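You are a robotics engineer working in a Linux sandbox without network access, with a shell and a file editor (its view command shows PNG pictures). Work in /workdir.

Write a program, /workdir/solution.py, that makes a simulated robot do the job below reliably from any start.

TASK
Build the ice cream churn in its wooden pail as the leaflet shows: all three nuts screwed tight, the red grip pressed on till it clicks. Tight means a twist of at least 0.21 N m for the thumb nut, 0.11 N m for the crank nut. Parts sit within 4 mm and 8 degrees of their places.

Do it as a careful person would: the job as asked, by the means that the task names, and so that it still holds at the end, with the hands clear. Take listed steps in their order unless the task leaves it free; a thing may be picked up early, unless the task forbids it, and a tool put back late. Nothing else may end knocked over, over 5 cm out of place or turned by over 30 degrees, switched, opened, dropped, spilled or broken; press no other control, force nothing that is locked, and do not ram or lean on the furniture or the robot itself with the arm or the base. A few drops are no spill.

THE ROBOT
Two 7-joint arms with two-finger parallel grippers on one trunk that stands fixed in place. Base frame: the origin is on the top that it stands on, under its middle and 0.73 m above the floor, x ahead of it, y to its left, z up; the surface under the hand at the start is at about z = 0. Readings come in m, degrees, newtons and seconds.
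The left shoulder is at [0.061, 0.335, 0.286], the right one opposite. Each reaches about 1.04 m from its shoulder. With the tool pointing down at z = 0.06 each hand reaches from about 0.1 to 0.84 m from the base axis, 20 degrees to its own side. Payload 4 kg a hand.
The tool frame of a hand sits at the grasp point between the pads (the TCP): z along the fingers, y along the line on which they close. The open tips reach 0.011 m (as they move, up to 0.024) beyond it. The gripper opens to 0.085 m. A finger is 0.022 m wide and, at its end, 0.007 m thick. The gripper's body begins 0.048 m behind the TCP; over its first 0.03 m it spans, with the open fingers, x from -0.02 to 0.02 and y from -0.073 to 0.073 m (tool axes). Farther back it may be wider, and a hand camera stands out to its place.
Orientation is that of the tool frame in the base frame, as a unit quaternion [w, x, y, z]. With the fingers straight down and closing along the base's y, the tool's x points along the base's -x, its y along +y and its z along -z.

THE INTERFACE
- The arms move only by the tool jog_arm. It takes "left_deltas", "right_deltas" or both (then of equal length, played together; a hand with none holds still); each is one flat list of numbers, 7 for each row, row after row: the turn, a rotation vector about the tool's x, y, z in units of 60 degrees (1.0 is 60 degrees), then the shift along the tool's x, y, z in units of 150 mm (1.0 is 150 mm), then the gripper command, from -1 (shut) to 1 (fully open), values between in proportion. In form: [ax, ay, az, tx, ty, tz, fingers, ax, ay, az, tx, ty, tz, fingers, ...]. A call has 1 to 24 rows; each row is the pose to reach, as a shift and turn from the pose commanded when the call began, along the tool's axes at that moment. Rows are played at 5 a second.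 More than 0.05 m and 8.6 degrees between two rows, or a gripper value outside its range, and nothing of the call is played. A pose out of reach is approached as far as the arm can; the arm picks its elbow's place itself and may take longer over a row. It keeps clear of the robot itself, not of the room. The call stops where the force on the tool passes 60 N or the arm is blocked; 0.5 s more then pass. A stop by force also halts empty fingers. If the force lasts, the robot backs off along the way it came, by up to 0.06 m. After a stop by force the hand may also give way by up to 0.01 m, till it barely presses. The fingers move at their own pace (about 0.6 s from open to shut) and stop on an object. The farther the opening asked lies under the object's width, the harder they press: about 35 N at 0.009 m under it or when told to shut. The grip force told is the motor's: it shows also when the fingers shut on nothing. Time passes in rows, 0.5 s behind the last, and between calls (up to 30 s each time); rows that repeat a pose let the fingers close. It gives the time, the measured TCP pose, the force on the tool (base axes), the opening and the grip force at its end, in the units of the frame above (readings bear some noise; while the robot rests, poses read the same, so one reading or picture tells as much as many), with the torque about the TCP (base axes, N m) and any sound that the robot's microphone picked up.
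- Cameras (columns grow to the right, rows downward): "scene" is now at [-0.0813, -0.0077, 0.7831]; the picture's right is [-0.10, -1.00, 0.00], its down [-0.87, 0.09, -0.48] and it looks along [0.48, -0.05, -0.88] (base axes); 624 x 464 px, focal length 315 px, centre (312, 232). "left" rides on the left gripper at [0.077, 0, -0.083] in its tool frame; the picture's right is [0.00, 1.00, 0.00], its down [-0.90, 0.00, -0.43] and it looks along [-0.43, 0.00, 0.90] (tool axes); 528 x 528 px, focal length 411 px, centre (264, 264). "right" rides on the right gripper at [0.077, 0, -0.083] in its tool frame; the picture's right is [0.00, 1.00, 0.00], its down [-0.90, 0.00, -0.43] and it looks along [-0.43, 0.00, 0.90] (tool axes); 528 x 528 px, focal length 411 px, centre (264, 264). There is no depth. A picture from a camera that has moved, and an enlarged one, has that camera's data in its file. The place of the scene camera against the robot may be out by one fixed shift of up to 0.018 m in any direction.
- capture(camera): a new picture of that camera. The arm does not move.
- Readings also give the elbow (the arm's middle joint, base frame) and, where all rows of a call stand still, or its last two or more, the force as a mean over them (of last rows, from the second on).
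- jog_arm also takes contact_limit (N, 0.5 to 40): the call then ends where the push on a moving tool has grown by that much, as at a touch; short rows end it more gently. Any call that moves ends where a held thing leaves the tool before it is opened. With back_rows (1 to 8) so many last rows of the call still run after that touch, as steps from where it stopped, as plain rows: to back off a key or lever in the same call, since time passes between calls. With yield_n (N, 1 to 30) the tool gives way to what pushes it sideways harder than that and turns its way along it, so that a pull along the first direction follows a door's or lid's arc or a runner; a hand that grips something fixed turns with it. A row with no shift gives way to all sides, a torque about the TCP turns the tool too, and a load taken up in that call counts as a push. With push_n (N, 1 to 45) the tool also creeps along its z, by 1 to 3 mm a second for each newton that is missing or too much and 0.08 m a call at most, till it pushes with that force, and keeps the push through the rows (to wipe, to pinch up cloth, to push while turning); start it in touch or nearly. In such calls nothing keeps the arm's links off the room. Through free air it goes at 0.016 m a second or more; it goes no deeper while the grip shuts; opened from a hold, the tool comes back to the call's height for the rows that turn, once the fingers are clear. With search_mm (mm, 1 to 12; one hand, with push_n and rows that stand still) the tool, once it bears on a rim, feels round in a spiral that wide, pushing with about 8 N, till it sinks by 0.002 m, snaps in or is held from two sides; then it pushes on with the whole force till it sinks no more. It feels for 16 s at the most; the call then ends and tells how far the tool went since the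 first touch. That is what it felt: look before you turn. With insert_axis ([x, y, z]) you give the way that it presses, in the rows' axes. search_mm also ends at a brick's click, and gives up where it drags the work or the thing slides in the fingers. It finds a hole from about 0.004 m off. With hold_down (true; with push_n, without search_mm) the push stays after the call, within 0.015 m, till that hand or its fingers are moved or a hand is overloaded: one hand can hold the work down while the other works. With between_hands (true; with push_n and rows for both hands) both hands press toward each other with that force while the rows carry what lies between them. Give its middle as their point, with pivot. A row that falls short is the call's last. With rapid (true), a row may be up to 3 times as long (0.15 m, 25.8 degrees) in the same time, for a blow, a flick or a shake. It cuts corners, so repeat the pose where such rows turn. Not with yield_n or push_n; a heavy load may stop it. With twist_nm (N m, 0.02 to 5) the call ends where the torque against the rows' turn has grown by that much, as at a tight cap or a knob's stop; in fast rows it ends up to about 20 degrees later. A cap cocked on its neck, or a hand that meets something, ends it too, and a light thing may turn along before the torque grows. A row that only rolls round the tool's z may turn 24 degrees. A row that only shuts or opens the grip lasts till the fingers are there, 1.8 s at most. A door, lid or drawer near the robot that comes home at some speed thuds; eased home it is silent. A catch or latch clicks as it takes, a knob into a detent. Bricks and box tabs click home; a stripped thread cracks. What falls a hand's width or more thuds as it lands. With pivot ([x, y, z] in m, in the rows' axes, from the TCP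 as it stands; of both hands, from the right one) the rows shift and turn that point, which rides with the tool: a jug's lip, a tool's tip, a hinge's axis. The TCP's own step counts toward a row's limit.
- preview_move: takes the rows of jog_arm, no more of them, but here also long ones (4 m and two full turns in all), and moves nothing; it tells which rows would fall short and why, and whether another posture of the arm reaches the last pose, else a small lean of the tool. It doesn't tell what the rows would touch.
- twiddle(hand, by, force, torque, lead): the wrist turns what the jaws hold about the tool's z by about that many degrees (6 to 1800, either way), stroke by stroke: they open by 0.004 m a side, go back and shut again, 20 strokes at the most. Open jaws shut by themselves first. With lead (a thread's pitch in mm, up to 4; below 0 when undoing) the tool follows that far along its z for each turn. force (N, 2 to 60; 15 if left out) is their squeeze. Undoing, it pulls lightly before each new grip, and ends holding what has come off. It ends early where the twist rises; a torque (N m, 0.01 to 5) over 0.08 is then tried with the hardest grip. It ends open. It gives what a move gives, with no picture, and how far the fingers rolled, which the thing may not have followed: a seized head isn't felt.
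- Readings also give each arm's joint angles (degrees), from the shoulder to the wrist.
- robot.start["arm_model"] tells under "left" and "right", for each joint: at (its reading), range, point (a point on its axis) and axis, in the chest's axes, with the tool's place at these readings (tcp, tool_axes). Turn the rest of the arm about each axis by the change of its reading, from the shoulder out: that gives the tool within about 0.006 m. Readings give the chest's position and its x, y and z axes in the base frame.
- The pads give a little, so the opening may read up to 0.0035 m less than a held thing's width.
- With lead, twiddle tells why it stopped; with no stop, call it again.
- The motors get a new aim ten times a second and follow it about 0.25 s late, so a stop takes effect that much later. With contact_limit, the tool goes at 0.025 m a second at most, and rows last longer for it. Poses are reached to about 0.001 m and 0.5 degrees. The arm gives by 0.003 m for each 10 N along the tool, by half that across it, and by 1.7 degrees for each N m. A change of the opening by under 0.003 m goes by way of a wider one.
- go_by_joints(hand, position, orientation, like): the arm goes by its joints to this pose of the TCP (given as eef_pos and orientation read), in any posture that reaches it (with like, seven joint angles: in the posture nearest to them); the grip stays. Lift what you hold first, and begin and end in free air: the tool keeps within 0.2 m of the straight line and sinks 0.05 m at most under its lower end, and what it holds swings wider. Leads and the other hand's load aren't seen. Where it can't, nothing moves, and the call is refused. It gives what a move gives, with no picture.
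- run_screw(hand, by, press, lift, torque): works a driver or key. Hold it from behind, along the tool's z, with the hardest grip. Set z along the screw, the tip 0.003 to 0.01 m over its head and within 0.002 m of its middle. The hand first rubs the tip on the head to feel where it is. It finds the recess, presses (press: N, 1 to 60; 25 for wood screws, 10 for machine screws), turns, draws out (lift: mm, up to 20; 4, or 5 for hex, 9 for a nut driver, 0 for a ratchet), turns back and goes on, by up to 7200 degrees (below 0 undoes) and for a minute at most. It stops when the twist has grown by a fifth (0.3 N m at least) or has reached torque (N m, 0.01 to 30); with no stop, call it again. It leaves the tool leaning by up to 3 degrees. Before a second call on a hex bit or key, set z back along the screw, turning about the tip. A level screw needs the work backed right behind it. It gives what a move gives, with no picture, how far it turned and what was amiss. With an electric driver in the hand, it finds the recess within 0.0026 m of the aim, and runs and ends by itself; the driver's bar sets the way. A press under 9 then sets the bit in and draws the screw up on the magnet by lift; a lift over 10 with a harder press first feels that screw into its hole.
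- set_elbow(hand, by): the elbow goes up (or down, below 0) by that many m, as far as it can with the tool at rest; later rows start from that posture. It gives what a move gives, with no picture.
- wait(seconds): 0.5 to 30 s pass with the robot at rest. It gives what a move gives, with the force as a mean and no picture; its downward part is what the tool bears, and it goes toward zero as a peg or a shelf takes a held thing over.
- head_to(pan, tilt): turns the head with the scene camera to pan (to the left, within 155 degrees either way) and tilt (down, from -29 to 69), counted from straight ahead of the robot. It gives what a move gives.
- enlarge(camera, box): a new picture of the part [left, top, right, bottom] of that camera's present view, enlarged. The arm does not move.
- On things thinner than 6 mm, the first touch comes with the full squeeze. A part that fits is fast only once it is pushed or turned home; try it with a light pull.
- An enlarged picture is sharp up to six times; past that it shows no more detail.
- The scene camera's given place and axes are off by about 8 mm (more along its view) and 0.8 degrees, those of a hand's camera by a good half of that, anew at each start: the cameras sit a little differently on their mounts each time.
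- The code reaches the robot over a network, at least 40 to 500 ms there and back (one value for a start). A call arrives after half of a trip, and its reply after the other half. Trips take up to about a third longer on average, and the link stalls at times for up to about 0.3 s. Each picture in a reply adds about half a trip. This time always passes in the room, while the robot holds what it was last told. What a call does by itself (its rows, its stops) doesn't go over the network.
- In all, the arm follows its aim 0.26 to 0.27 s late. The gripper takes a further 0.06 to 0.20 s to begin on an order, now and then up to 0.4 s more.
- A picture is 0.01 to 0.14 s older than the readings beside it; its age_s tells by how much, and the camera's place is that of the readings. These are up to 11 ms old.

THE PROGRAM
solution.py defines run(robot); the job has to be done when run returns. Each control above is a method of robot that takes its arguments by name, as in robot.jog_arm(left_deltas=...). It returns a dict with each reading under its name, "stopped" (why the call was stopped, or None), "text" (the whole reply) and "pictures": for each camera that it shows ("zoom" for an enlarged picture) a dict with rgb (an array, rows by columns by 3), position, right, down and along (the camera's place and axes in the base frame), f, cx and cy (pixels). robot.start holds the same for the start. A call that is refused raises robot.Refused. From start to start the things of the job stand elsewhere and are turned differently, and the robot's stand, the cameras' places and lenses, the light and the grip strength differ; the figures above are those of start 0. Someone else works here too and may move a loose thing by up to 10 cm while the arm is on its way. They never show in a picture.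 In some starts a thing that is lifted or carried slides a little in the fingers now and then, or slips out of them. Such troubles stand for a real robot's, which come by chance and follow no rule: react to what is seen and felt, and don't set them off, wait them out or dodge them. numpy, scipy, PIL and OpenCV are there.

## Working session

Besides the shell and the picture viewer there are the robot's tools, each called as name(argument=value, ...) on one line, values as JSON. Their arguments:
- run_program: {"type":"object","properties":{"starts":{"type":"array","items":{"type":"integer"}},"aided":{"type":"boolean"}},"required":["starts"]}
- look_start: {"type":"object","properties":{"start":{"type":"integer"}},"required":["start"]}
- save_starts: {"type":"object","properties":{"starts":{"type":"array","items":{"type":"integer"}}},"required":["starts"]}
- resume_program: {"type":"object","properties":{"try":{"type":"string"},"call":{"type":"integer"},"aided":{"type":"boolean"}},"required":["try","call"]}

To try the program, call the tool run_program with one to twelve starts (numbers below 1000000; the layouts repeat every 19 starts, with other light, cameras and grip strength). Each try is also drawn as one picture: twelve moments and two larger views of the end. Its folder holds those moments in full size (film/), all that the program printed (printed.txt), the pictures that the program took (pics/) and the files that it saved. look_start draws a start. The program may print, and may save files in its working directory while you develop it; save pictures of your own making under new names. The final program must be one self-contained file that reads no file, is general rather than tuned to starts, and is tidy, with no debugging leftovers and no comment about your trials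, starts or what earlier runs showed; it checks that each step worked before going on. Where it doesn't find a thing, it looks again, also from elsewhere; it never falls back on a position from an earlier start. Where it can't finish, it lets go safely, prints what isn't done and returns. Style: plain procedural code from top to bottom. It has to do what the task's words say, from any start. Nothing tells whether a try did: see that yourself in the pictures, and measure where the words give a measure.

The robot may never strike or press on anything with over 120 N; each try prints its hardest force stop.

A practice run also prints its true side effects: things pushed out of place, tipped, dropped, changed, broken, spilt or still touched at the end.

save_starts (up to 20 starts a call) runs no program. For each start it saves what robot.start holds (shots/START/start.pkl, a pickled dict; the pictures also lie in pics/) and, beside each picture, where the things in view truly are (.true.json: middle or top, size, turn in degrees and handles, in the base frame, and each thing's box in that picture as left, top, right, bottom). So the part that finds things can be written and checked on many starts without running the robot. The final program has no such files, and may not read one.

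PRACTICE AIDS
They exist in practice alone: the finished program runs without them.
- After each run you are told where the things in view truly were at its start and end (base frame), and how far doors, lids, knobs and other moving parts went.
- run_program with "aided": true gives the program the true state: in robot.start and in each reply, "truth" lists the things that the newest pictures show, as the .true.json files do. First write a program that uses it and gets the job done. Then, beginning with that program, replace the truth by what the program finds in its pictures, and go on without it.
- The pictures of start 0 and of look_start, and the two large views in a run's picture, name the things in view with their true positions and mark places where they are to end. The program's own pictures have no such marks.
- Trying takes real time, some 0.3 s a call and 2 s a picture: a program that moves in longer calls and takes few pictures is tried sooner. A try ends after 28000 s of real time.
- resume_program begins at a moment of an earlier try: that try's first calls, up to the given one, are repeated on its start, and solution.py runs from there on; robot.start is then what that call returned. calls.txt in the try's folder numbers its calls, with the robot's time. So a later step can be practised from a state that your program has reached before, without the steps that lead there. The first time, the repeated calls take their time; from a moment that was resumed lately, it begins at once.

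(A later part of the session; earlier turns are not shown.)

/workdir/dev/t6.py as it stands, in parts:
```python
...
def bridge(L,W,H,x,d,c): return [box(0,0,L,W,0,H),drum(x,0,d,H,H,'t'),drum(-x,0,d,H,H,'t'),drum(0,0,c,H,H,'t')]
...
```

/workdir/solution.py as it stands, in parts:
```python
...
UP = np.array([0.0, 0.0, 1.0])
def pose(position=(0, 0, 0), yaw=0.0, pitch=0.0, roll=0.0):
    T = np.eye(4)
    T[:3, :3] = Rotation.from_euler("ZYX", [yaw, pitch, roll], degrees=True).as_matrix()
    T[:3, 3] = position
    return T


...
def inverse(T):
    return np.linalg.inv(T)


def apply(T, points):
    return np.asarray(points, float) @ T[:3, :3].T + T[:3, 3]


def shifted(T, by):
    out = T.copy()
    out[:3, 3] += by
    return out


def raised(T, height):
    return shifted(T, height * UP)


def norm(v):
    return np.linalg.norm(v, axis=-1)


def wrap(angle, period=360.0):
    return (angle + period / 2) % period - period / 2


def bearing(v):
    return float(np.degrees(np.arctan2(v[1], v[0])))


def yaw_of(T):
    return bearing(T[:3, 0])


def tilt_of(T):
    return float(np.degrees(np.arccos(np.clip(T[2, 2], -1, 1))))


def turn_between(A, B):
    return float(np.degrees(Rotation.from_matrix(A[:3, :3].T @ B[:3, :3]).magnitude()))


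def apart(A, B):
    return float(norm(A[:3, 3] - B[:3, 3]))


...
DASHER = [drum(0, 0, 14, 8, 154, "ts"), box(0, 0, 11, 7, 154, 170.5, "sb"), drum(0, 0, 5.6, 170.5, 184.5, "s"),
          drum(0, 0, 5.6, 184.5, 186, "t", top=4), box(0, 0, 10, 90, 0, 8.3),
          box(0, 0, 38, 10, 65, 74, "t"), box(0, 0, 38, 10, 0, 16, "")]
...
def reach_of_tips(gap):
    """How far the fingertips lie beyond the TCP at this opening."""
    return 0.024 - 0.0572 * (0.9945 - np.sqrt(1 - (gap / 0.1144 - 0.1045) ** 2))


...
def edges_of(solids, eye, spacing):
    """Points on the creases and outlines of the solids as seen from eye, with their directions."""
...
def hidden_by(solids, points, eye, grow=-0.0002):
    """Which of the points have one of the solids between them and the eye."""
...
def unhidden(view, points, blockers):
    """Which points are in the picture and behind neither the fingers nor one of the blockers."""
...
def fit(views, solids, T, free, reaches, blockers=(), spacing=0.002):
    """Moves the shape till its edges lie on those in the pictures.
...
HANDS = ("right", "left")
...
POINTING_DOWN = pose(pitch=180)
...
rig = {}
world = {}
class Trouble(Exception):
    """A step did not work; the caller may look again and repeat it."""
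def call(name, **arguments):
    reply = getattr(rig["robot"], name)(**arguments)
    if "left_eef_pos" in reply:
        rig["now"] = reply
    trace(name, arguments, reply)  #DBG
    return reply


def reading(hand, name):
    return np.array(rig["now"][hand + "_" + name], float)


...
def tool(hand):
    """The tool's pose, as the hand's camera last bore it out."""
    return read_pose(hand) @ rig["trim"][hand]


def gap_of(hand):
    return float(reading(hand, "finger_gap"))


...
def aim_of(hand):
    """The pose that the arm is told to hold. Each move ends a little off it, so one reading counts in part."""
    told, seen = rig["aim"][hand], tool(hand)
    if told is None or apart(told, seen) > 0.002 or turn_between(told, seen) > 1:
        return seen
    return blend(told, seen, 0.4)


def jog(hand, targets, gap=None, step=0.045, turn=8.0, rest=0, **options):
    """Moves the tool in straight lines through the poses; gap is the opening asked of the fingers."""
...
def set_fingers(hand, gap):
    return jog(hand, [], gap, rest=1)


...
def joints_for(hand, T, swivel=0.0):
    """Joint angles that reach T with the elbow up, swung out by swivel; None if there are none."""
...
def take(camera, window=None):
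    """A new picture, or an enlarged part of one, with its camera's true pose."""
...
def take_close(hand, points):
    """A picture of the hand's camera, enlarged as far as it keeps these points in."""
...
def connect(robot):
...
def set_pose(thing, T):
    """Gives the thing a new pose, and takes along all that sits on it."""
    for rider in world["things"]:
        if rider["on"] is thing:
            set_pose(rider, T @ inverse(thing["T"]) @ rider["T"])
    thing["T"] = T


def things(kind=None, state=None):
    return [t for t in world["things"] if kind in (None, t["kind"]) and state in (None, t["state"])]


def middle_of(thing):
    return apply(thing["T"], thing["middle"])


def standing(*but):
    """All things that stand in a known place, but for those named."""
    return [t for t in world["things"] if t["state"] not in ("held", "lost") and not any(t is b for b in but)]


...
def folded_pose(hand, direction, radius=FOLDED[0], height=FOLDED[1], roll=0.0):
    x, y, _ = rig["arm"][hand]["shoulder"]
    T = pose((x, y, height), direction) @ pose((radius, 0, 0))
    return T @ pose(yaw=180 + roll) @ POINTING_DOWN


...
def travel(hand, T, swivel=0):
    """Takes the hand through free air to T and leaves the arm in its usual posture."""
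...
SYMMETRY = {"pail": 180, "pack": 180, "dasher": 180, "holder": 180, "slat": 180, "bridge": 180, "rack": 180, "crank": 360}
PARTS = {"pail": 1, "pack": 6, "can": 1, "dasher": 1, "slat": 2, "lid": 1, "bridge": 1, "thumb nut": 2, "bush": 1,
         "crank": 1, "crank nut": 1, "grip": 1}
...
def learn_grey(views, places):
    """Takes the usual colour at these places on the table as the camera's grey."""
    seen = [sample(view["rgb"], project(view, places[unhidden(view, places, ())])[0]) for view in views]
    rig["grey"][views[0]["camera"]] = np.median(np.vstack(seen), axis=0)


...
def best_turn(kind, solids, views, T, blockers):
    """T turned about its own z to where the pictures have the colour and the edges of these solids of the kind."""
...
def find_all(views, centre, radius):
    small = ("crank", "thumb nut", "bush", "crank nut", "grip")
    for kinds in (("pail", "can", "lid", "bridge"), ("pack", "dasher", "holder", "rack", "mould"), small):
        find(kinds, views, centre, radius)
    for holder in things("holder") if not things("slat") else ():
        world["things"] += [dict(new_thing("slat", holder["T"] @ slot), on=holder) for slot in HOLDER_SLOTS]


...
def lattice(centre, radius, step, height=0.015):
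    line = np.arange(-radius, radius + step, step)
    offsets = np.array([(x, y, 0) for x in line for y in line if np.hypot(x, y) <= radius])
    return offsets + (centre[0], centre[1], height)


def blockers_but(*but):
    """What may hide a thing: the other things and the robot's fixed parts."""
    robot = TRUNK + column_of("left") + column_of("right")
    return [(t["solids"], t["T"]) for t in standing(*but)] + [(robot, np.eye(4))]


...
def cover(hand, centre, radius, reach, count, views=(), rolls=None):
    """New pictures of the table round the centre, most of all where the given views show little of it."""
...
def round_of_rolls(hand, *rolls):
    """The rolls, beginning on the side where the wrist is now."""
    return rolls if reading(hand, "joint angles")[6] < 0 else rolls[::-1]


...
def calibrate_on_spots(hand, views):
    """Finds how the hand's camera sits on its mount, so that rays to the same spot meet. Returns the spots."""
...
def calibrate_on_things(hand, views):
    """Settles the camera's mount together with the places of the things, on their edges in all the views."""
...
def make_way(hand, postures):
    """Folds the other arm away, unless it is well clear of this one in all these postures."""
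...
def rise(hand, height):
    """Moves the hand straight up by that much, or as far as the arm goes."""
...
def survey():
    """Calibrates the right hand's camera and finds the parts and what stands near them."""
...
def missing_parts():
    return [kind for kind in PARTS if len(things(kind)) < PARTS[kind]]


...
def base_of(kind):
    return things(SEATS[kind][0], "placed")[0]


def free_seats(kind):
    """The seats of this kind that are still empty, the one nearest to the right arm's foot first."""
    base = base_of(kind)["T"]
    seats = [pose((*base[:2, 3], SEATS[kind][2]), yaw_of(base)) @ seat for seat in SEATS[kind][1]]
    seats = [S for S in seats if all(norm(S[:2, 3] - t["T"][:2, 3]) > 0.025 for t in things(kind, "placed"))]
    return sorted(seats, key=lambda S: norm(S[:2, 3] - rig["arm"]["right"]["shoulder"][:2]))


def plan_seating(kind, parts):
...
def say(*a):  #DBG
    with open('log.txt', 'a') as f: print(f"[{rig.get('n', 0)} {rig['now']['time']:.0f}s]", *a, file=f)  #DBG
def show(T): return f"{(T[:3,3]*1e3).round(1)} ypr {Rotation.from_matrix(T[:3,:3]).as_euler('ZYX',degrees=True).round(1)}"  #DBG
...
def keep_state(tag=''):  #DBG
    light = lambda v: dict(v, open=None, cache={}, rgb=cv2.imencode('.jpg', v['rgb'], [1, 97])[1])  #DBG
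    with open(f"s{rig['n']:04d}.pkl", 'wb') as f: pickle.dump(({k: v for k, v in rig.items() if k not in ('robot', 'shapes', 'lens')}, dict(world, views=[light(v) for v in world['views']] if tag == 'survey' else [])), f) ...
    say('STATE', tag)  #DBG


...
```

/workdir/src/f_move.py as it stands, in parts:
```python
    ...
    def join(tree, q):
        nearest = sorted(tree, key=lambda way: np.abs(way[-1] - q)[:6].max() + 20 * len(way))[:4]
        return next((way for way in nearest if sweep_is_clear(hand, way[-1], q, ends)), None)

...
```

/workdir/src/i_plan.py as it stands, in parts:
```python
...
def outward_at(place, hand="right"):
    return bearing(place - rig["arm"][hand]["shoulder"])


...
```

```bash
cd /workdir && cat > src/j_build.py <<'EOF'


# ---------------------------------------------------------------- looking again


def outline_of(thing, T=None):
    return apply(thing["T"] if T is None else T, thing["skin"][::5])


def share_in_sight(thing, view):
    """The share of the thing's edges that neither the frame nor another thing keeps from the view."""
    eye = apply(inverse(thing["T"]), view["pose"][:3, 3])
    points = edges_of(thing["solids"], eye, 0.004)[0]
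    points = points[~hidden_by(thing["solids"], points, eye)]
    return float(unhidden(view, apply(thing["T"], points), blockers_but(thing)).mean())


def refit(thing, view, reaches=(0.004, 0.002, 0.001)):
    """Corrects the place and yaw of a thing from the view. Returns whether the view bears it out."""
    spins = thing["kind"] in SYMMETRY or tilt_of(thing["T"]) % 180 > 5
    free = (reaches[0], reaches[0], 0, 0, 0, spins * reaches[0] / thing["size"])
    T, support = fit([view], thing["solids"], thing["T"], free, reaches, blockers_but(thing), frame=pose(thing["T"][:3, 3]))
    say("  refit", thing["kind"], "v", view["n"], ((T - thing["T"])[:2, 3] * 1e3).round(2), round(wrap(yaw_of(T) - yaw_of(thing["T"])), 1), "sup", round(support, 2), "seen", round(share_in_sight(thing, view), 2))  #DBG
    if support > 0.6:
        set_pose(thing, T)
    return support > 0.6


def forget(thing):
    """Strikes a thing, and what sits on it, from the known things."""
    for rider in [t for t in world["things"] if t["on"] is thing]:
        forget(rider)
    world["things"] = [t for t in world["things"] if t is not thing]


def check_surroundings(hand, part):
    """Makes sure that the part and the loose things near it still stand where they stood."""
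    view, moved = take(hand), []
    near = [t for t in standing() if t["state"] == "loose" or t["kind"] == "holder"]
    near = [t for t in near if norm(middle_of(t) - middle_of(part)) < 0.15 + t["size"]]
    for thing in sorted(near, key=lambda t: -t["size"]):
        if (thing is part or share_in_sight(thing, view) > 0.6) and not refit(thing, view):
            moved.append(thing)
    if any(t is part for t in moved):
        forget(part["on"] or part)
        world["last seen"] = part["T"][:3, 3]
        raise Trouble(f"the {part['kind']} is not where it was")


def find_again():
    """Looks for the missing parts round where one was last seen, and then farther off."""
    centre, views = world["last seen"], []
    hand = min(rig["calibrated"], key=lambda h: abs(norm(centre - rig["arm"][h]["shoulder"]) - 0.5))
    for radius, count in ((0.17, 2), (0.3, 3), (0.6, 5)):
        if not missing_parts():
            return
        make_way(hand, [joints_for(hand, folded_pose(hand, outward_at(centre, hand), 0.5))])
        views += cover(hand, centre, radius, 0.25, count, views)
        find_all(views, centre, radius + 0.05)
    if missing_parts():
        raise Trouble("not found: " + ", ".join(missing_parts()))


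def calibrate(hand, centre):
    """Calibrates the second hand's camera against the pictures of the first."""
    views = cover(hand, centre, 0.36, 0.15, 3, rolls=round_of_rolls(hand, -110, 0, 110))
    learn_grey(views, lattice(centre, 0.3, 0.03))
    calibrate_on_spots(hand, views + world["views"])
    calibrate_on_things(hand, views)
    rig["calibrated"].add(hand)


# ---------------------------------------------------------------- taking a part and putting it down


def lower(hand, T, height, beyond=0.0, limit=6):
    """Goes to that height over T and straight down to it, stopping at a touch. Returns how far over T it ends."""
    reply = jog(hand, [raised(T, height), raised(T, -beyond)], step=max(0.002, (height + beyond) / 22), contact_limit=limit)
    say("  lower", round(height * 1e3), "ends", ((tool(hand) - T)[:3, 3] * 1e3).round(1), "F", reading(hand, "wrist_force"), bool(reply["stopped"]))  #DBG
    return tool(hand)[2, 3] - T[2, 3]


def check_hold(hand):
    part = rig["held"][hand]
    if abs(gap_of(hand) - part["width"]) > 0.004:
        raise Trouble(f"the {part['kind']} is not between the fingers")


def pick_up(plan):
    hand, part, at = plan["hand"], plan["part"], plan["pick"]
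    set_fingers(hand, at["gap"])
    travel(hand, raised(part["T"] @ plan["approach"], at["top"]), at["swivel"])
    check_surroundings(hand, part)
    refit(part, take_close(hand, outline_of(part)), (0.0015, 0.001, 0.0005))
    if lower(hand, part["T"] @ plan["approach"], at["top"]) > 0.003:
        raise Trouble(f"the hand met something over the {part['kind']}")
    set_fingers(hand, max(plan["width"] - 0.012, 0))
    view = take_close(hand, outline_of(part))
    error = inverse(view["tool"]) @ part["T"] @ plan["approach"]
    in_hand = pose((error[0, 3], 0, error[2, 3])) @ inverse(plan["grasp"])
    part.update(state="held", on=None, in_hand=in_hand, width=plan["width"], T=view["tool"] @ in_hand)
    rig["held"][hand] = part
    say("  closed gap", round(gap_of(hand) * 1e3, 1), "force", reading(hand, "gripper_force"), show(error))  #DBG
    check_hold(hand)
    fit_in_hand(hand, view)
    T = aim_of(hand)
    jog(hand, [raised(T, 0.01), raised(T, 0.02), raised(T, 0.035), raised(T, at["top"])], step=0.025)
    check_hold(hand)


def fit_in_hand(hand, view):
    """Corrects the pose of the held part in the hand, where the view shows that it has shifted."""
    part, T = rig["held"][hand], view["tool"]
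    frame = pose(apply(T, (0, 0, 0.015)), bearing(T[:3, 1]) - 90)
    fits = [fit([view], part["solids"], T @ part["in_hand"], free, reaches, (), 0.0015, frame) for free, reaches in (
        ((0.0003, 0.0003, 0.0002, 0.002, 0.003, 0.01), (0.001, 0.0005)),
        ((0.002, 0.0003, 0.005, 0.003, 0.08, 0.02), (0.005, 0.003, 0.0015, 0.001, 0.0005)))]
    for P, support in fits: say("  in hand v", view["n"], show(inverse(frame) @ P @ inverse(T @ part["in_hand"]) @ frame), round(support, 2))  #DBG
    part["T"] = fits[fits[1][1] > fits[0][1] + 0.12][0]
    part["in_hand"] = inverse(T) @ part["T"]


def let_go(hand, gap, top):
    """Opens the fingers a little and draws the hand straight up."""
    rig["held"][hand] = None
    set_fingers(hand, gap)
    T = aim_of(hand)
    jog(hand, [raised(T, 0.005), raised(T, 0.015), raised(T, 0.03), raised(T, max(top, 0.035))], step=0.025)


def put_in(plan):
    """Carries the held part over its seat, looks at both, lowers it, lets go, and checks how it sits."""
    hand, part, at = plan["hand"], plan["part"], plan["place"]
    kind, pail = part["kind"], things("pail")[0]
    base = base_of(kind)
    on_base = inverse(plan["base pose"]) @ plan["goal"]

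    def goal():
        G = base["T"] @ on_base
        return G if kind in SYMMETRY else shifted(plan["goal"], (G - plan["goal"])[:3, 3])

    def target():
        return goal() @ inverse(part["in_hand"])

    travel(hand, raised(target(), at["top"]), at["swivel"])
    check_hold(hand)
    view = take(hand)
    fit_in_hand(hand, view)
    refit(pail, view)
    height = plan["depth"] + 0.01
    for attempt in range(5):
        jog(hand, [raised(target(), height)], step=0.02)
        check_hold(hand)
        view = take_close(hand, np.vstack([outline_of(part, raised(goal(), h)) for h in (0, height)]))
        fit_in_hand(hand, view)
        refit(base, view, (0.002, 0.001, 0.0005))
        T = raised(target(), at["stop"])
        short = lower(hand, T, height - at["stop"], 0 if at["stop"] else 0.0015)
        if short > 0.0025 and attempt >= 2:
            reply = jog(hand, [], rest=2, push_n=8, search_mm=3, insert_axis=(-tool(hand)[2, :3]).tolist())
            rig["aim"][hand] = None
            short = tool(hand)[2, 3] - T[2, 3]
            say("  searched", round(short * 1e3, 1))  #DBG
        check_hold(hand)
        if short <= 0.0025:
            break
    else:
        jog(hand, [raised(target(), at["top"])], step=0.02)
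        raise Trouble(f"the {kind} does not go in")
    part.update(T=goal(), state="placed", on=base)
    let_go(hand, at["gap"], at["top"] - at["stop"])
    check_seated(hand, part)


def check_seated(hand, part):
    view = take_close(hand, outline_of(part))
    free = (0.001, 0.001, 0.003, 0.01, 0.01, 0.05 * (part["kind"] in SYMMETRY))
    T, support = fit([view], part["solids"], part["T"], free, (0.004, 0.002, 0.001), blockers_but(part))
    say("  seated v", view["n"], show(inverse(part["T"]) @ T), round(support, 2))  #DBG
    refit(part, view, (0.002, 0.001, 0.0005))


def seat_next(kind):
    """Takes a loose part of this kind to the next free seat."""
    plan = plan_seating(kind, things(kind, "loose"))
    if plan is None:
        raise Trouble(f"the {kind} cannot be reached")
    plan["base pose"] = base_of(kind)["T"]
    hand, part = plan["hand"], plan["part"]
    say("PLAN", kind, hand, round(plan["cost"], 1), "at", show(part["T"]), "grasp", show(plan["grasp"] @ POINTING_DOWN), plan["pick"], plan["place"])  #DBG
    ends = ((part["T"] @ plan["approach"], plan["pick"]), (plan["goal"] @ plan["grasp"], plan["place"]))
    postures = [joints_for(hand, raised(T, h), at["swivel"]) for T, at in ends for h in (at["stop"], at["top"])]
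    make_way(hand, postures + [np.mean(postures, axis=0)])
    if hand not in rig["calibrated"]:
        calibrate(hand, (part["T"] + plan["goal"])[:3, 3] / 2)
        return seat_next(kind)
    pick_up(plan)
    put_in(plan)


# ---------------------------------------------------------------- turning things about their axes


def over(thing, tip, width, roll):
    """The right tool's pose with the fingertips at that height on the thing's axis, rolled clockwise."""
    place = thing["T"][:3, 3]
    return pose(place + UP * (tip + reach_of_tips(width)), outward_at(place) + 180 - roll) @ POINTING_DOWN


def come_over(T, gap):
    """Brings the right hand, opened to gap, to 6 cm over T, and takes a picture."""
    q = joints_for("right", raised(T, 0.06))
    if q is None:
        raise Trouble("the right arm does not reach over the pail")
    make_way("right", [q])
    set_fingers("right", gap)
    travel("right", raised(T, 0.06))
    return take("right")


def roll_by(angle, turn=20, **options):
    """Rolls the right hand clockwise about its own axis."""
    T, count = aim_of("right"), int(np.ceil(abs(angle) / turn))
    return jog("right", [T @ pose(yaw=angle * k / count) for k in range(1, count + 1)], turn=24, **options)


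def find_turn(thing, solids, view):
    """Finds anew how a thing that spins on its axis is turned."""
    others = [(s, T) for s, T in blockers_but(thing)] + [([s for s in thing["solids"] if s not in solids], thing["T"])]
    T = best_turn(thing["kind"], solids, [view], thing["T"], others)
    period = SYMMETRY[thing["kind"]]
    say("  turn", thing["kind"], "v", view["n"], round(wrap(yaw_of(T) - yaw_of(thing["T"]), period)))  #DBG
    set_pose(thing, thing["T"] @ pose(yaw=wrap(yaw_of(T) - yaw_of(thing["T"]), period)))
    return refit(thing, view, (0.002, 0.001, 0.0005))


def spin(thing, handle, tip, width, angle):
    """Takes the handle lightly by its sides and turns the thing clockwise by that angle."""
    refit(handle, come_over(over(handle, tip, width, -angle / 2), width + 0.014), (0.002, 0.001))
    if lower("right", over(handle, tip, width, -angle / 2), 0.06) > 0.003:
        raise Trouble(f"the hand met something over the {handle['kind']}")
    set_fingers("right", width - 0.005)
    roll_by(angle, 10)
    set_pose(thing, thing["T"] @ pose(yaw=-angle))
    let_go("right", width + 0.014, 0.06)


def offer_slot():
    """Turns the dasher till an empty slot is on the side away from the right arm."""
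    dasher = base_of("slat")
    for _ in range(4):
        place = dasher["T"][:3, 3]
        angle = wrap(bearing(free_seats("slat")[0][:3, 3] - place) - outward_at(place))
        if abs(angle) < 25:
            return
        spin(dasher, dasher, 0.135, 0.0137, angle)
        refit(dasher, take_close("right", outline_of(dasher)))


def screw_thumb_nut(nut):
    """Runs the nut down its stud till the twist rises, with the nut on the bridge."""
    seat = 0.165
    for _ in range(14):
        T = over(nut, 0.005, 0.0296, 0)
        if apart(tool("right"), T) > 0.01:
            come_over(T, 0.042)
            refit(nut, take_close("right", outline_of(nut)), (0.002, 0.001, 0.0005))
            if lower("right", over(nut, 0.005, 0.0296, 0), 0.06) > 0.003:
                raise Trouble("the hand met something over the thumb nut")
        else:
            jog("right", [T], 0.042)
        reply = call("twiddle", hand="right", by=360, lead=1.25, torque=0.3)
        rig["aim"]["right"], rig["gap"]["right"] = None, gap_of("right")
        say("  after twiddle", show(inverse(T) @ tool("right")))  #DBG
        nut["T"] = raised(nut["T"], max(-0.00125, seat - nut["T"][2, 3]))
        if "rose to the torque" in reply["text"]:
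            break
    else:
        raise Trouble("the thumb nut does not tighten")
    let_go("right", 0.042, 0.06)
    nut["T"] = raised(nut["T"], seat - nut["T"][2, 3])
    check_seated("right", nut)


def screw_crank_nut(nut):
    """Runs the nut down in strokes. The dasher spins freely unless it is pressed on its pivot, so each stroke pushes."""
    seat, hand = 0.1875, "right"
    come_over(over(nut, 0.005, 0.028, -60), 0.04)
    refit(nut, take_close(hand, outline_of(nut)), (0.002, 0.001, 0.0005))
    if lower(hand, over(nut, 0.005, 0.028, -60), 0.06) > 0.003:
        raise Trouble("the hand met something over the crank nut")
    stages = [(12, 0.09, 20)] * 22 + [(15, 0.13, 6), (16, 0.13, 6), (18, 0.13, 6), (20, 0.13, 6)]
    while stages:
        push, torque, turn = stages.pop(0)
        set_fingers(hand, 0.01)
        jog(hand, [], rest=3, push_n=push)
        rig["aim"][hand], first = None, tool(hand)
        reply = roll_by(120, turn, push_n=push, twist_nm=torque)
        say("  stroke", push, "z", round(first[2, 3] * 1e3, 1), round(tool(hand)[2, 3] * 1e3, 1), "turned", round(turn_between(first, tool(hand))), "F", reading(hand, "wrist_force"), "M", reading(hand, "moment"))  #DBG
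        nut["T"] = raised(nut["T"], max(-turn_between(first, tool(hand)) / 360e3, seat - nut["T"][2, 3]))
        jog(hand, [raised(tool(hand), 0.0005)], rest=1)
        set_fingers(hand, 0.04)
        if "torque grew" in (reply["stopped"] or ""):
            if torque > 0.12:
                break
            stages = stages[-4:]
        jog(hand, [over(nut, 0.005, 0.028, -60)], turn=8.4)
    else:
        raise Trouble("the crank nut does not tighten")
    let_go(hand, 0.04, 0.06)
    nut["T"] = raised(nut["T"], seat - nut["T"][2, 3])
    check_seated(hand, nut)


def align_crank():
    """Spins the crank, by its tight nut and so as to tighten that, till it lies along the bridge."""
    crank, nut = things("crank")[0], things("crank nut")[0]
    for _ in range(4):
        view = come_over(over(nut, 0.02, 0.028, 0), 0.042)
        find_turn(crank, crank["solids"], view)
        angle = yaw_of(crank["T"]) - yaw_of(things("bridge")[0]["T"])
        if abs(wrap(angle, 180)) < 4:
            return
        spin(crank, nut, 0.007, 0.028, angle % 180)
    raise Trouble("the crank does not come to lie along the bridge")
EOF
cat > src/z_run.py <<'EOF'


# ---------------------------------------------------------------- the job


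def recover():
    """Frees the hands after a trouble and finds again what is missing."""
    for hand in HANDS:
        part = rig["held"][hand]
        if part:
            raise RuntimeError("held")
    find_again()


def persist(step, *arguments):
    """Does the step, and after a trouble puts things in order and tries again."""
    for attempt in range(4):
        try:
            return step(*arguments)
        except Trouble as trouble:
            say("TROUBLE", trouble)  #DBG
            keep_state("trouble")  #DBG
            if attempt == 3:
                raise
            recover()


def build():
    for kind in list(PARTS)[1:]:
        while things(kind, "loose"):
            keep_state(kind)  #DBG
            if kind == "slat":
                persist(offer_slot)
            persist(seat_next, kind)
        for nut in [t for t in things(kind) if kind.endswith("nut") and not t.get("tight")]:
            persist(screw_thumb_nut if kind == "thumb nut" else screw_crank_nut, nut)
            nut["tight"] = True
        if kind == "bush" and things("crank", "loose"):
            dasher = things("dasher")[0]
            hand = min(HANDS, key=lambda h: apart(tool(h), raised(dasher["T"], 0.2)))
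            find_turn(dasher, DASHER[1:2], take_close(hand, apply(dasher["T"], lattice((0, 0), 0.02, 0.01, 0.16))))
        if kind == "crank nut":
            persist(align_crank)


def run(robot):
    connect(robot)
    try:
        survey()
        things("pail")[0]["state"] = "placed"
        keep_state("survey")  #DBG
        build()
        rise("right", 0.1)
    except Trouble as trouble:
        print("Not finished:", trouble)
    except RuntimeError as e: print("gave up", e); look_about()  #DBG
    say("END")  #DBG
def look_about():  #DBG
    for hand in HANDS:  #DBG
        if rig["held"][hand]: take(hand); rise(hand, 0.1); take(hand)  #DBG
    take("scene")  #DBG
EOF
cat dev/build.py; python3 dev/build.py && python3 -c "
import ast;ast.parse(open('solution.py').read())" && python3 -m pyflakes solution.py 2>&1 | head
```

```text
"""build.py [extra.py] : debug build (extra replaces z_run); build.py final : stripped build"""
import sys,glob
arg=sys.argv[1] if len(sys.argv)>1 else None
fs=sorted(glob.glob('/workdir/src/*.py'))
txt=''.join(open(f).read() for f in fs)
if arg=='final':
    txt='\n'.join(l for l in txt.split('\n') if not l.rstrip().endswith('#DBG')).rstrip()+'\n'
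elif arg: txt+='\n\n'+open(arg).read()
open('/workdir/solution.py','w').write(txt)
compile(txt,'solution.py','exec'); print(len(txt.split('\n')),'lines')
1827 lines
python3.13: No module named pyflakes
```

run_program(starts=[1,3,12,16], aided=true)

```text
start 1: the program ran to its end; ended at 526 s after 208 calls; force stops 0; side effects: churn slat is still touched; picture: runs/029_start1/film.png
truly, at the start (base frame, m): churn pail middle [0.336, -0.101, 0.089], turned -90.0 degrees; freezer pack middle [0.483, -0.026, 0.048], turned -94.0 degrees; freezer pack middle [0.475, -0.079, 0.048], turned -173.0 degrees; freezer pack middle [0.479, 0.043, 0.048], turned 42.0 degrees; freezer pack middle [0.494, -0.155, 0.048], turned -140.0 degrees; freezer pack middle [0.502, -0.43, 0.048], turned 136.0 degrees; freezer pack middle [0.49, -0.228, 0.048], turned -69.0 degrees; scraper slat middle [0.37, 0.283, 0.054], turned -22.0 degrees; scraper slat middle [0.355, 0.246, 0.054], turned -22.0 degrees; churn can middle [0.28, 0.132, 0.054], turned -160.0 degrees; churn dasher middle [0.515, 0.197, 0.093], turned -44.0 degrees; can lid middle [0.309, -0.384, 0.014], turned -96.0 degrees; churn bridge middle [0.335, -0.26, 0.008], turned 3.0 degrees; bearing bush middle [0.412, 0.091, 0.01], turned 124.0 degrees; churn crank middle [0.187, -0.355, 0.023], turned -47.0 degrees; thumb nut middle [0.165, 0.016, 0.009], turned -171.0 degrees
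truly, at the end (base frame, m): churn pail middle [0.334, -0.106, 0.089], turned -91.0 degrees; freezer pack middle [0.304, -0.048, 0.06], turned -152.0 degrees; freezer pack middle [0.399, -0.106, 0.06], turned -90.0 degrees; freezer pack middle [0.301, -0.161, 0.06], turned -30.0 degrees; freezer pack middle [0.269, -0.104, 0.06], turned -90.0 degrees; freezer pack middle [0.366, -0.161, 0.06], turned -149.0 degrees; freezer pack middle [0.368, -0.05, 0.06], turned -31.0 degrees; scraper slat middle [0.37, 0.282, 0.054], turned -23.0 degrees; scraper slat middle [0.354, -0.084, 0.361], turned 50.0 degrees; churn can middle [0.334, -0.106, 0.066], turned -174.0 degrees; churn dasher middle [0.333, -0.107, 0.109], turned -133.0 degrees; can lid middle [0.309, -0.384, 0.014], turned -96.0 degrees; churn bridge middle [0.335, -0.26, 0.008], turned 3.0 degrees; bearing bush middle [0.412, 0.091, 0.01], turned 124.0 degrees; churn crank middle [0.187, -0.355, 0.023], turned -47.0 degrees; thumb nut middle [0.165, 0.016, 0.009], turned -171.0 degrees
gave up held

start 3: the program ran to its end; ended at 459 s after 200 calls; force stops 0; side effects: churn slat is still touched; picture: runs/029_start3/film.png
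truly, at the start (base frame, m): churn pail middle [0.346, -0.109, 0.089], turned -88.0 degrees; freezer pack middle [0.378, 0.111, 0.048], turned -152.0 degrees; freezer pack middle [0.465, -0.369, 0.048], turned 9.0 degrees; freezer pack middle [0.152, -0.024, 0.048], turned -102.0 degrees; freezer pack middle [0.511, -0.017, 0.048], turned -80.0 degrees; freezer pack middle [0.496, -0.132, 0.048], turned -70.0 degrees; freezer pack middle [0.543, -0.366, 0.048], turned 0.0 degrees; scraper slat middle [0.397, 0.211, 0.054], turned 0.0 degrees; scraper slat middle [0.397, 0.171, 0.054], turned 0.0 degrees; churn can middle [0.239, 0.115, 0.054], turned -128.0 degrees; churn dasher middle [0.476, 0.079, 0.093], turned -78.0 degrees; can lid middle [0.248, -0.424, 0.014], turned 91.0 degrees; churn bridge middle [0.399, -0.28, 0.008], turned -3.0 degrees; bearing bush middle [0.52, 0.223, 0.01], turned -64.0 degrees; thumb nut middle [0.44, 0.277, 0.009], turned 98.0 degrees; thumb nut middle [0.108, 0.141, 0.009], turned 98.0 degrees
truly, at the end (base frame, m): churn pail middle [0.346, -0.109, 0.089], turned -88.0 degrees; freezer pack middle [0.38, -0.164, 0.06], turned -148.0 degrees; freezer pack middle [0.281, -0.112, 0.06], turned 92.0 degrees; freezer pack middle [0.376, -0.053, 0.06], turned 152.0 degrees; freezer pack middle [0.41, -0.106, 0.06], turned 93.0 degrees; freezer pack middle [0.311, -0.055, 0.06], turned -147.0 degrees; freezer pack middle [0.316, -0.167, 0.06], turned -28.0 degrees; scraper slat middle [0.396, 0.21, 0.054], turned 1.0 degrees; scraper slat middle [0.359, -0.094, 0.362], turned 49.0 degrees; churn can middle [0.345, -0.11, 0.066], turned -144.0 degrees; churn dasher middle [0.345, -0.111, 0.109], turned -130.0 degrees; can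 lid middle [0.248, -0.424, 0.014], turned 91.0 degrees; churn bridge middle [0.399, -0.28, 0.008], turned -3.0 degrees; bearing bush middle [0.52, 0.223, 0.01], turned -64.0 degrees; thumb nut middle [0.44, 0.277, 0.009], turned 98.0 degrees; thumb nut middle [0.108, 0.141, 0.009], turned 98.0 degrees
gave up held

start 12: the program crashed; ended at 478 s after 193 calls; force stops 0; side effects: none; picture: runs/029_start12/film.png
truly, at the start (base frame, m): churn pail middle [0.33, -0.2, 0.089], turned -90.0 degrees; freezer pack middle [0.362, 0.1, 0.048], turned 156.0 degrees; freezer pack middle [0.451, -0.139, 0.048], turned -91.0 degrees; freezer pack middle [0.198, -0.22, 0.048], turned -143.0 degrees; freezer pack middle [0.515, -0.188, 0.048], turned -83.0 degrees; freezer pack middle [0.457, -0.263, 0.048], turned 99.0 degrees; freezer pack middle [0.52, -0.276, 0.048], turned -90.0 degrees; scraper slat middle [0.483, 0.118, 0.054], turned -15.0 degrees; scraper slat middle [0.473, 0.08, 0.054], turned -15.0 degrees; churn can middle [0.33, 0.006, 0.054], turned 94.0 degrees; churn dasher middle [0.458, -0.011, 0.093], turned -92.0 degrees; can lid middle [0.246, -0.515, 0.014], turned -95.0 degrees; churn bridge middle [0.339, -0.35, 0.008], turned 0.0 degrees; bearing bush middle [0.564, 0.08, 0.01], turned 38.0 degrees; churn crank middle [0.368, -0.43, 0.023], turned 95.0 degrees; thumb nut middle [0.245, 0.032, 0.009], turned 97.0 degrees
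truly, at the end (base frame, m): churn pail middle [0.33, -0.2, 0.089], turned -90.0 degrees; freezer pack middle [0.361, -0.256, 0.06], turned -148.0 degrees; freezer pack middle [0.362, -0.143, 0.06], turned 150.0 degrees; freezer pack middle [0.395, -0.199, 0.06], turned -89.0 degrees; freezer pack middle [0.265, -0.2, 0.06], turned -89.0 degrees; freezer pack middle [0.298, -0.144, 0.06], turned -150.0 degrees; freezer pack middle [0.298, -0.255, 0.06], turned 151.0 degrees; scraper slat middle [0.483, 0.118, 0.054], turned -14.0 degrees; scraper slat middle [0.303, -0.212, 0.066], turned -155.0 degrees; churn can middle [0.33, -0.199, 0.066], turned 111.0 degrees; churn dasher middle [0.331, -0.198, 0.109], turned 27.0 degrees; can lid middle [0.246, -0.515, 0.014], turned -95.0 degrees; churn bridge middle [0.339, -0.35, 0.008], turned 0.0 degrees; bearing bush middle [0.564, 0.08, 0.01], turned 38.0 degrees; churn crank middle [0.368, -0.43, 0.023], turned 95.0 degrees; thumb nut middle [0.245, 0.032, 0.009], turned 97.0 degrees
Traceback (most recent call last):
  File "solution.py", line 1784, in persist
    return step(*arguments)
  File "solution.py", line 1609, in seat_next
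    raise Trouble(f"the {kind} cannot be reached")
<run_path>.Trouble: the slat cannot be reached

During handling of the above exception, another exception occurred:

Traceback (most recent call last):
  File "solution.py", line 1817, in run
    build()
    ~~~~~^^
  File "solution.py", line 1799, in build
    persist(seat_next, kind)
    ~~~~~~~^^^^^^^^^^^^^^^^^
  File "solution.py", line 1790, in persist
    recover()
    ~~~~~~~^^
  File "solution.py", line 1777, in recover
    find_again()
    ~~~~~~~~~~^^
  File "solution.py", line 1474, in find_again
    centre, views = world["last seen"], []
                    ~~~~~^^^^^^^^^^^^^
KeyError: 'last seen'

start 16: the program ran to its end; ended at 454 s after 197 calls; force stops 0; side effects: churn slat is still touched; picture: runs/029_start16/film.png
truly, at the start (base frame, m): churn pail middle [0.336, -0.105, 0.089], turned -91.0 degrees; freezer pack middle [0.462, -0.143, 0.048], turned -106.0 degrees; freezer pack middle [0.185, -0.03, 0.048], turned 24.0 degrees; freezer pack middle [0.325, 0.146, 0.048], turned -6.0 degrees; freezer pack middle [0.485, -0.032, 0.048], turned 44.0 degrees; freezer pack middle [0.508, -0.104, 0.048], turned -93.0 degrees; freezer pack middle [0.529, -0.366, 0.048], turned 176.0 degrees; scraper slat middle [0.402, 0.203, 0.054], turned 27.0 degrees; scraper slat middle [0.42, 0.167, 0.054], turned 27.0 degrees; churn can middle [0.21, 0.103, 0.054], turned -73.0 degrees; churn dasher middle [0.465, 0.075, 0.093], turned -90.0 degrees; can lid middle [0.38, -0.384, 0.014], turned -59.0 degrees; churn bridge middle [0.35, -0.26, 0.008], turned 0.0 degrees; bearing bush middle [0.255, 0.212, 0.01], turned 64.0 degrees; churn crank middle [0.187, -0.42, 0.023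], turned -113.0 degrees; thumb nut middle [0.174, 0.219, 0.009], turned 142.0 degrees
truly, at the end (base frame, m): churn pail middle [0.336, -0.105, 0.089], turned -91.0 degrees; freezer pack middle [0.369, -0.05, 0.06], turned 149.0 degrees; freezer pack middle [0.368, -0.161, 0.06], turned 28.0 degrees; freezer pack middle [0.304, -0.048, 0.06], turned 31.0 degrees; freezer pack middle [0.269, -0.104, 0.06], turned 89.0 degrees; freezer pack middle [0.401, -0.106, 0.06], turned -91.0 degrees; freezer pack middle [0.303, -0.16, 0.06], turned 149.0 degrees; scraper slat middle [0.402, 0.202, 0.054], turned 28.0 degrees; scraper slat middle [0.353, -0.094, 0.36], turned 46.0 degrees; churn can middle [0.157, 0.042, 0.054], turned -70.0 degrees; churn dasher middle [0.333, -0.109, 0.105], turned -130.0 degrees; can lid middle [0.38, -0.384, 0.014], turned -59.0 degrees; churn bridge middle [0.35, -0.26, 0.008], turned 0.0 degrees; bearing bush middle [0.255, 0.212, 0.01], turned 64.0 degrees; churn crank middle [0.187, -0.42, 0.023], turned -113.0 degrees; thumb nut middle [0.174, 0.219, 0.009], turned 142.0 degrees
gave up held
```

```bash
cd /workdir && cut -c1-210 runs/029_start1/log.txt | sed 's/ypr//; s/np.float64//g' | awk 'NR<45'; echo ...; cut -c1-250 runs/029_start1/log.txt | sed 's/ypr//; s/np.float64//g' | tail -75 | grep -v "refit \(pack\|thumb\|bush\)"
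```

```text
[13 31s] mount right [ 5.29 -1.25  9.37] [-0.055 -0.314  0.456] 572 0.00029
[21 52s] mount right [5.09 0.31 1.88] [-0.035 -0.286  0.329] 1658 0.00029
[40 121s] mount right [5.22 0.21 1.95] [-0.055 -0.3    0.328] 2811 0.00028
[40 121s] mount change right [-0.14  0.43  0.23] [0.064 0.011 0.01 ] 124 0.92
[40 121s] leaflet [ 0.5432 -0.0994] 0.0 0.4 532
[40 121s] STATE survey
[40 121s] STATE pack
[40 121s] PLAN pack right 2.6 at [478.3  43.2   0. ]  [41.5  0.   0. ] grasp [ 0.  -0.  97.1] ypr [180.  -0.   0.] {'gap': 0.046, 'top': (0.11499999999999999), 'stop': (0.0), 'swivel': 0,
[43 157s]   refit pack v 43 [ 0.04 -0.35] -1.1 sup 0.96 seen 1.0
[43 157s]   refit pack v 43 [ 0.24 -1.  ] -2.0 sup 0.93 seen 0.93
[43 157s]   refit bush v 43 [-0.04 -0.23] 0.0 sup 0.89 seen 1.0
[44 157s]   refit pack v 44 [-0.02  0.15] 0.0 sup 0.86 seen 1.0
[45 163s]   lower 115 ends [-0.8  0.1 -0.5] F [-0.2  0.5  0.4] False
[47 165s]   closed gap 22.1 force 42.9 [ 0.3  0.6 -0.2]  [-0.   0.2 -0. ]
[47 165s]   in hand v 47 [0.2 0.2 0.1]  [-0.4 -0.1  0.1] 0.89
[47 165s]   in hand v 47 [ 0.6  0.1 -0.1]  [-0.4  0.9  0.1] 0.94
[50 171s]   in hand v 50 [-0.  -0.1  0. ]  [ 0.5  0.  -0. ] 0.9
[50 171s]   in hand v 50 [-0.9 -0.1 -1. ]  [ 0.6 -0.9 -0. ] 0.9
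[50 171s]   refit pail v 50 [-0.05 -0.26] -0.3 sup 0.87 seen 0.89
[52 173s]   in hand v 52 [0.  0.1 0. ]  [-0.6 -0.   0. ] 0.9
[52 173s]   in hand v 52 [-1.   0.1 -0.8]  [-0.6 -0.9  0. ] 0.94
[52 173s]   refit pail v 52 [0.05 0.2 ] 0.4 sup 0.68 seen 0.23
[53 179s]   lower 97 ends [-0.1 -0.7 -0.3] F [-0.3 -0.5 -1.1] False
[56 183s]   seated v 56 [ 0.2  0.2 -0.2]  [-0.7 -0.2  0.2] 0.92
[56 183s]   refit pack v 56 [-0.07  0.01] -0.5 sup 0.74 seen 0.92
[56 183s] STATE pack
[56 183s] PLAN pack right 2.2 at [ 493.7 -155.1    0. ]  [39.7  0.   0. ] grasp [ 0.  -0.  97.1] ypr [180.  -0.   0.] {'gap': 0.046, 'top': (0.11500000000000003), 'stop': (0.0), 'swivel':
[59 190s]   refit bridge v 59 [-0.82 -0.09] -0.1 sup 0.94 seen 0.64
[59 190s]   refit pack v 59 [-0.12  0.17] -0.6 sup 0.96 seen 1.0
[59 190s]   refit pack v 59 [-2.24 -0.91] 3.2 sup 0.64 seen 0.86
[59 190s]   refit pack v 59 [-0.31  0.15] -1.6 sup 0.9 seen 1.0
[59 190s]   refit pack v 59 [-0.53  1.85] 5.0 sup 0.9 seen 0.86
[60 190s]   refit pack v 60 [0.34 0.58] 0.1 sup 0.77 seen 1.0
[61 196s]   lower 115 ends [-0.6  0.2  0.5] F [-0.2 -0.2  0.1] False
[63 197s]   closed gap 21.8 force 42.5 [0.2 0.4 0.4]  [0. 0. 0.]
[63 197s]   in hand v 63 [0.1 0.2 0.1]  [-1.1 -0.   0.1] 0.86
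[63 197s]   in hand v 63 [-0.2  0.1 -0.6]  [-1.5 -0.4  0.1] 0.91
[66 202s]   in hand v 66 [ 0.5 -0.   0.2]  [-0.1 -0.1  0.1] 0.78
[66 202s]   in hand v 66 [ 1.1 -0.1 -0.2]  [0.3 0.3 0.2] 0.91
[66 202s]   refit pail v 66 [-0.15 -0.09] -0.2 sup 0.92 seen 0.8
[68 205s]   in hand v 68 [ 0.  -0.   0.1]  [ 0.1 -0.   0. ] 0.93
[68 205s]   in hand v 68 [-0.9  0.1  1.7]  [-0.1 -0.4 -0.1] 0.94
[68 205s]   refit pail v 68 [0.05 0.12] 0.0 sup 0.7 seen 0.17
[69 210s]   lower 97 ends [-1.  -0.1 -1.7] F [ 0.1  0.1 -1.1] False
...
[154 374s]   in hand v 154 [-0.   0.   0.1]  [-0.  -0.2 -0.1] 0.81
[154 374s]   refit pail v 154 [-0.09  0.39] 0.0 sup 0.79 seen 0.17
[155 380s]    < jog_arm {'contact_limit': 6} stopped in row 24 (right hand): the force on the tool changed by as much as was asked; the commanded pose now lies on the row's line, as far along as the tool got
[155 380s]   lower 105 ends [-0.5  1.   2. ] F [ 0.8  0.4 -3.4] True
[158 384s]   seated v 158 [-0.8  0.   1.3]  [0.  0.2 0.3] 1.0
[158 384s]   refit can v 158 [-0.68 -0.99] 0.0 sup 0.79 seen 0.91
[158 384s] STATE dasher
[158 384s] PLAN dasher right 2.1 at [514.1 197.8   0. ]  [135.6   0.    0. ] grasp [ -5.4   3.1 158.5] ypr [150.  15.   0.] {'gap': 0.0377, 'top': (0.08), 'stop': (0.0), 'swivel': 0, 'cost': (0.0)} {'gap': 0.021699999
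[161 390s]   refit dasher v 161 [ 0.03 -0.03] 0.1 sup 0.93 seen 1.0
[161 390s]   refit holder v 161 [-0.01 -0.21] -0.1 sup 1.0 seen 0.94
[161 390s]   refit slat v 161 [0.16 0.09] 0.1 sup 0.81 seen 0.8
[161 390s]   refit slat v 161 [-0.06  0.09] 1.1 sup 0.97 seen 0.67
[162 390s]   refit dasher v 162 [-0.02  0.11] -0.0 sup 0.79 seen 1.0
[163 396s]   lower 80 ends [-1.1  0.4  0.4] F [0.6 0.1 0.4] False
[165 397s]   closed gap 13.8 force 42.8 [-0.7  0.8 -0.4]  [ 0.  -0.   0.1]
[165 397s]   in hand v 165 [-0.1 -0.   0. ]  [ 0.  -0.1  0. ] 0.87
[165 397s]   in hand v 165 [-0.1 -0.   0.1]  [ 0.  -0.1  0. ] 0.87
[168 405s]   in hand v 168 [ 0.  -0.1  0. ]  [-0.  -0.1  0. ] 0.8
[168 405s]   in hand v 168 [-0.2 -0.   0.7]  [ 0.  -0.2 -0. ] 0.8
[168 405s]   refit pail v 168 [-0.08 -0.39] -0.1 sup 0.96 seen 0.67
[170 407s]   in hand v 170 [-0.   0.1  0.1]  [-0.1 -0.   0. ] 0.93
[170 407s]   in hand v 170 [-0.2  0.1  0.5]  [-0.1 -0.1  0. ] 0.93
[170 407s]   refit can v 170 [0.09 0.44] 0.0 sup 0.97 seen 0.53
[171 413s]   lower 114 ends [-0.1  0.3  0.4] F [-0.3 -0.7  2.6] False
[174 417s]   seated v 174 [ 0.3  0.4 -1. ]  [-0.3 -0.  -0. ] 0.94
[174 417s]   refit dasher v 174 [0.03 0.5 ] -0.3 sup 0.76 seen 0.94
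[174 417s] STATE slat
[174 417s] PLAN slat right 3.8 at [354.2 246.1   8. ]  [159.1   0.    0. ] grasp [  2.5   0.  102.2] ypr [ 0. -0.  0.] {'gap': 0.029, 'top': (0.11199999999999999), 'stop': (0.0), 'swivel': 0, 'cost': (1.07597765139350
[178 425s]   refit holder v 178 [0.12 0.03] 0.3 sup 0.99 seen 0.94
[178 425s]   refit slat v 178 [-0.32  0.12] -1.3 sup 0.87 seen 0.8
[178 425s]   refit slat v 178 [-0.29 -0.58] -2.5 sup 0.86 seen 0.8
[179 425s]   refit slat v 179 [ 0.16 -0.15] -0.4 sup 0.76 seen 0.8
[180 431s]   lower 112 ends [-0.7  0.1 -0. ] F [ 0.  -1.   0.7] False
[182 432s]   closed gap 4.6 force 40.2 [0.9 0.5 0.5]  [-0.2 -0.2 -0. ]
[182 432s]   in hand v 182 [-0.1  0.3 -0. ]  [0.5 0.  0.1] 0.84
[182 432s]   in hand v 182 [-0.9  0.4  1.9]  [0.4 4.1 0.1] 0.87
[185 440s]   in hand v 185 [0.1 0.1 0. ]  [-0.1 -0.  -0. ] 0.84
[185 440s]   in hand v 185 [ 0.8 -0.3 -0.9]  [-2.1 -0.5 -0.2] 0.97
[185 440s]   refit pail v 185 [ 0.21 -0.07] 0.1 sup 0.93 seen 0.72
[187 442s]   in hand v 187 [-0.1 -0.1 -0. ]  [-0.4  0.  -0. ] 0.72
[187 442s]   in hand v 187 [-2.8 -0.   6.3]  [-0.1 -0.3 -0. ] 0.92
[187 442s]   refit dasher v 187 [-0.07 -0.22] -0.1 sup 0.97 seen 0.46
[188 448s]    < jog_arm {'contact_limit': 6} stopped in row 24 (right hand): the force on the tool changed by as much as was asked; the commanded pose now lies on the row's line, as far along as the tool got
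[188 448s]   lower 110 ends [-0.9  0.1  5.4] F [-0.3  0.5  0.3] True
[190 450s]   in hand v 190 [-0.  0.  0.]  [-0.3 -0.  -0. ] 0.82
[190 450s]   in hand v 190 [-3.2  0.1  7. ]  [-0.4 -0.7  0.1] 0.92
[190 450s]   refit dasher v 190 [ 0.59 -0.06] 0.7 sup 0.88 seen 0.47
[191 456s]    < jog_arm {'contact_limit': 6} stopped in row 23 (right hand): the force on the tool changed by as much as was asked; the commanded pose now lies on the row's line, as far along as the tool got
[191 456s]   lower 110 ends [-1.   0.4  4.8] F [-0.1  0.7  1.6] True
[193 458s]   in hand v 193 [-0.  0.  0.]  [ 0. -0. -0.] 0.81
[193 458s]   in hand v 193 [-3.2  0.   6.9]  [-0.  -0.7  0. ] 0.88
[193 458s]   refit dasher v 193 [-0.97 -0.22] 1.3 sup 0.88 seen 0.45
[194 464s]    < jog_arm {'contact_limit': 6} stopped in row 23 (right hand): the force on the tool changed by as much as was asked; the commanded pose now lies on the row's line, as far along as the tool got
[194 464s]   lower 110 ends [-0.4 -0.1  5. ] F [0.9 0.3 0.3] True
[195 481s]    < jog_arm {'push_n': 8, 'search_mm': 3, 'insert_axis': [-0.013110124625298036, -0.005303890069218304, 0.9998999916903906]} the right tool went since the first touch: [0.0026, 0.001, -0.0001]
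[195 481s]   searched 5.0
[197 483s]   in hand v 197 [-0.  -0.1  0. ]  [ 0.  0. -0.] 0.85
[197 483s]   in hand v 197 [-3.1 -0.   5.4]  [ 0.2 -1.5 -0.1] 0.91
[197 483s]   refit dasher v 197 [-0.51 -0.42] -1.0 sup 0.53 seen 0.46
[198 486s]    < jog_arm {'contact_limit': 6} stopped in row 10 (right hand): the force on the tool changed by as much as was asked; the commanded pose now lies on the row's line, as far along as the tool got
[198 486s]   lower 110 ends [-0.8  0.5 74.9] F [ 1.1 -0.3 -0.7] True
[199 496s]    < jog_arm {'push_n': 8, 'search_mm': 3, 'insert_axis': [-0.011162527080492814, -0.008444543476043962, 0.9999020390391548]} the right tool went since the first touch: [0.0019, -0.0032, -0.0698] | stopped in row 2 (right hand): it sank an
[199 496s]   searched 5.2
[201 498s]   in hand v 201 [-0.   0.1  0. ]  [ 0.2  0.  -0. ] 0.9
[201 498s]   in hand v 201 [-1.4  0.2  2.7]  [ 0.2 -1.1 -0.1] 0.91
[201 498s]   refit dasher v 201 [-0.28 -2.46] 1.0 sup 0.65 seen 0.47
[202 504s]    < jog_arm {'contact_limit': 6} stopped in row 23 (right hand): the force on the tool changed by as much as was asked; the commanded pose now lies on the row's line, as far along as the tool got
[202 504s]   lower 110 ends [-0.  -0.5  5.3] F [ 0.  -0.1  1.6] True
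[203 522s]    < jog_arm {'push_n': 8, 'search_mm': 3, 'insert_axis': [-0.011380899836366231, -0.005718564498509512, 0.9999188832795342]} the right tool went since the first touch: [0.0012, -0.0026, -0.0002]
[203 522s]   searched 4.9
[204 524s] TROUBLE the slat does not go in
[204 524s] STATE trouble
[208 526s] END
```

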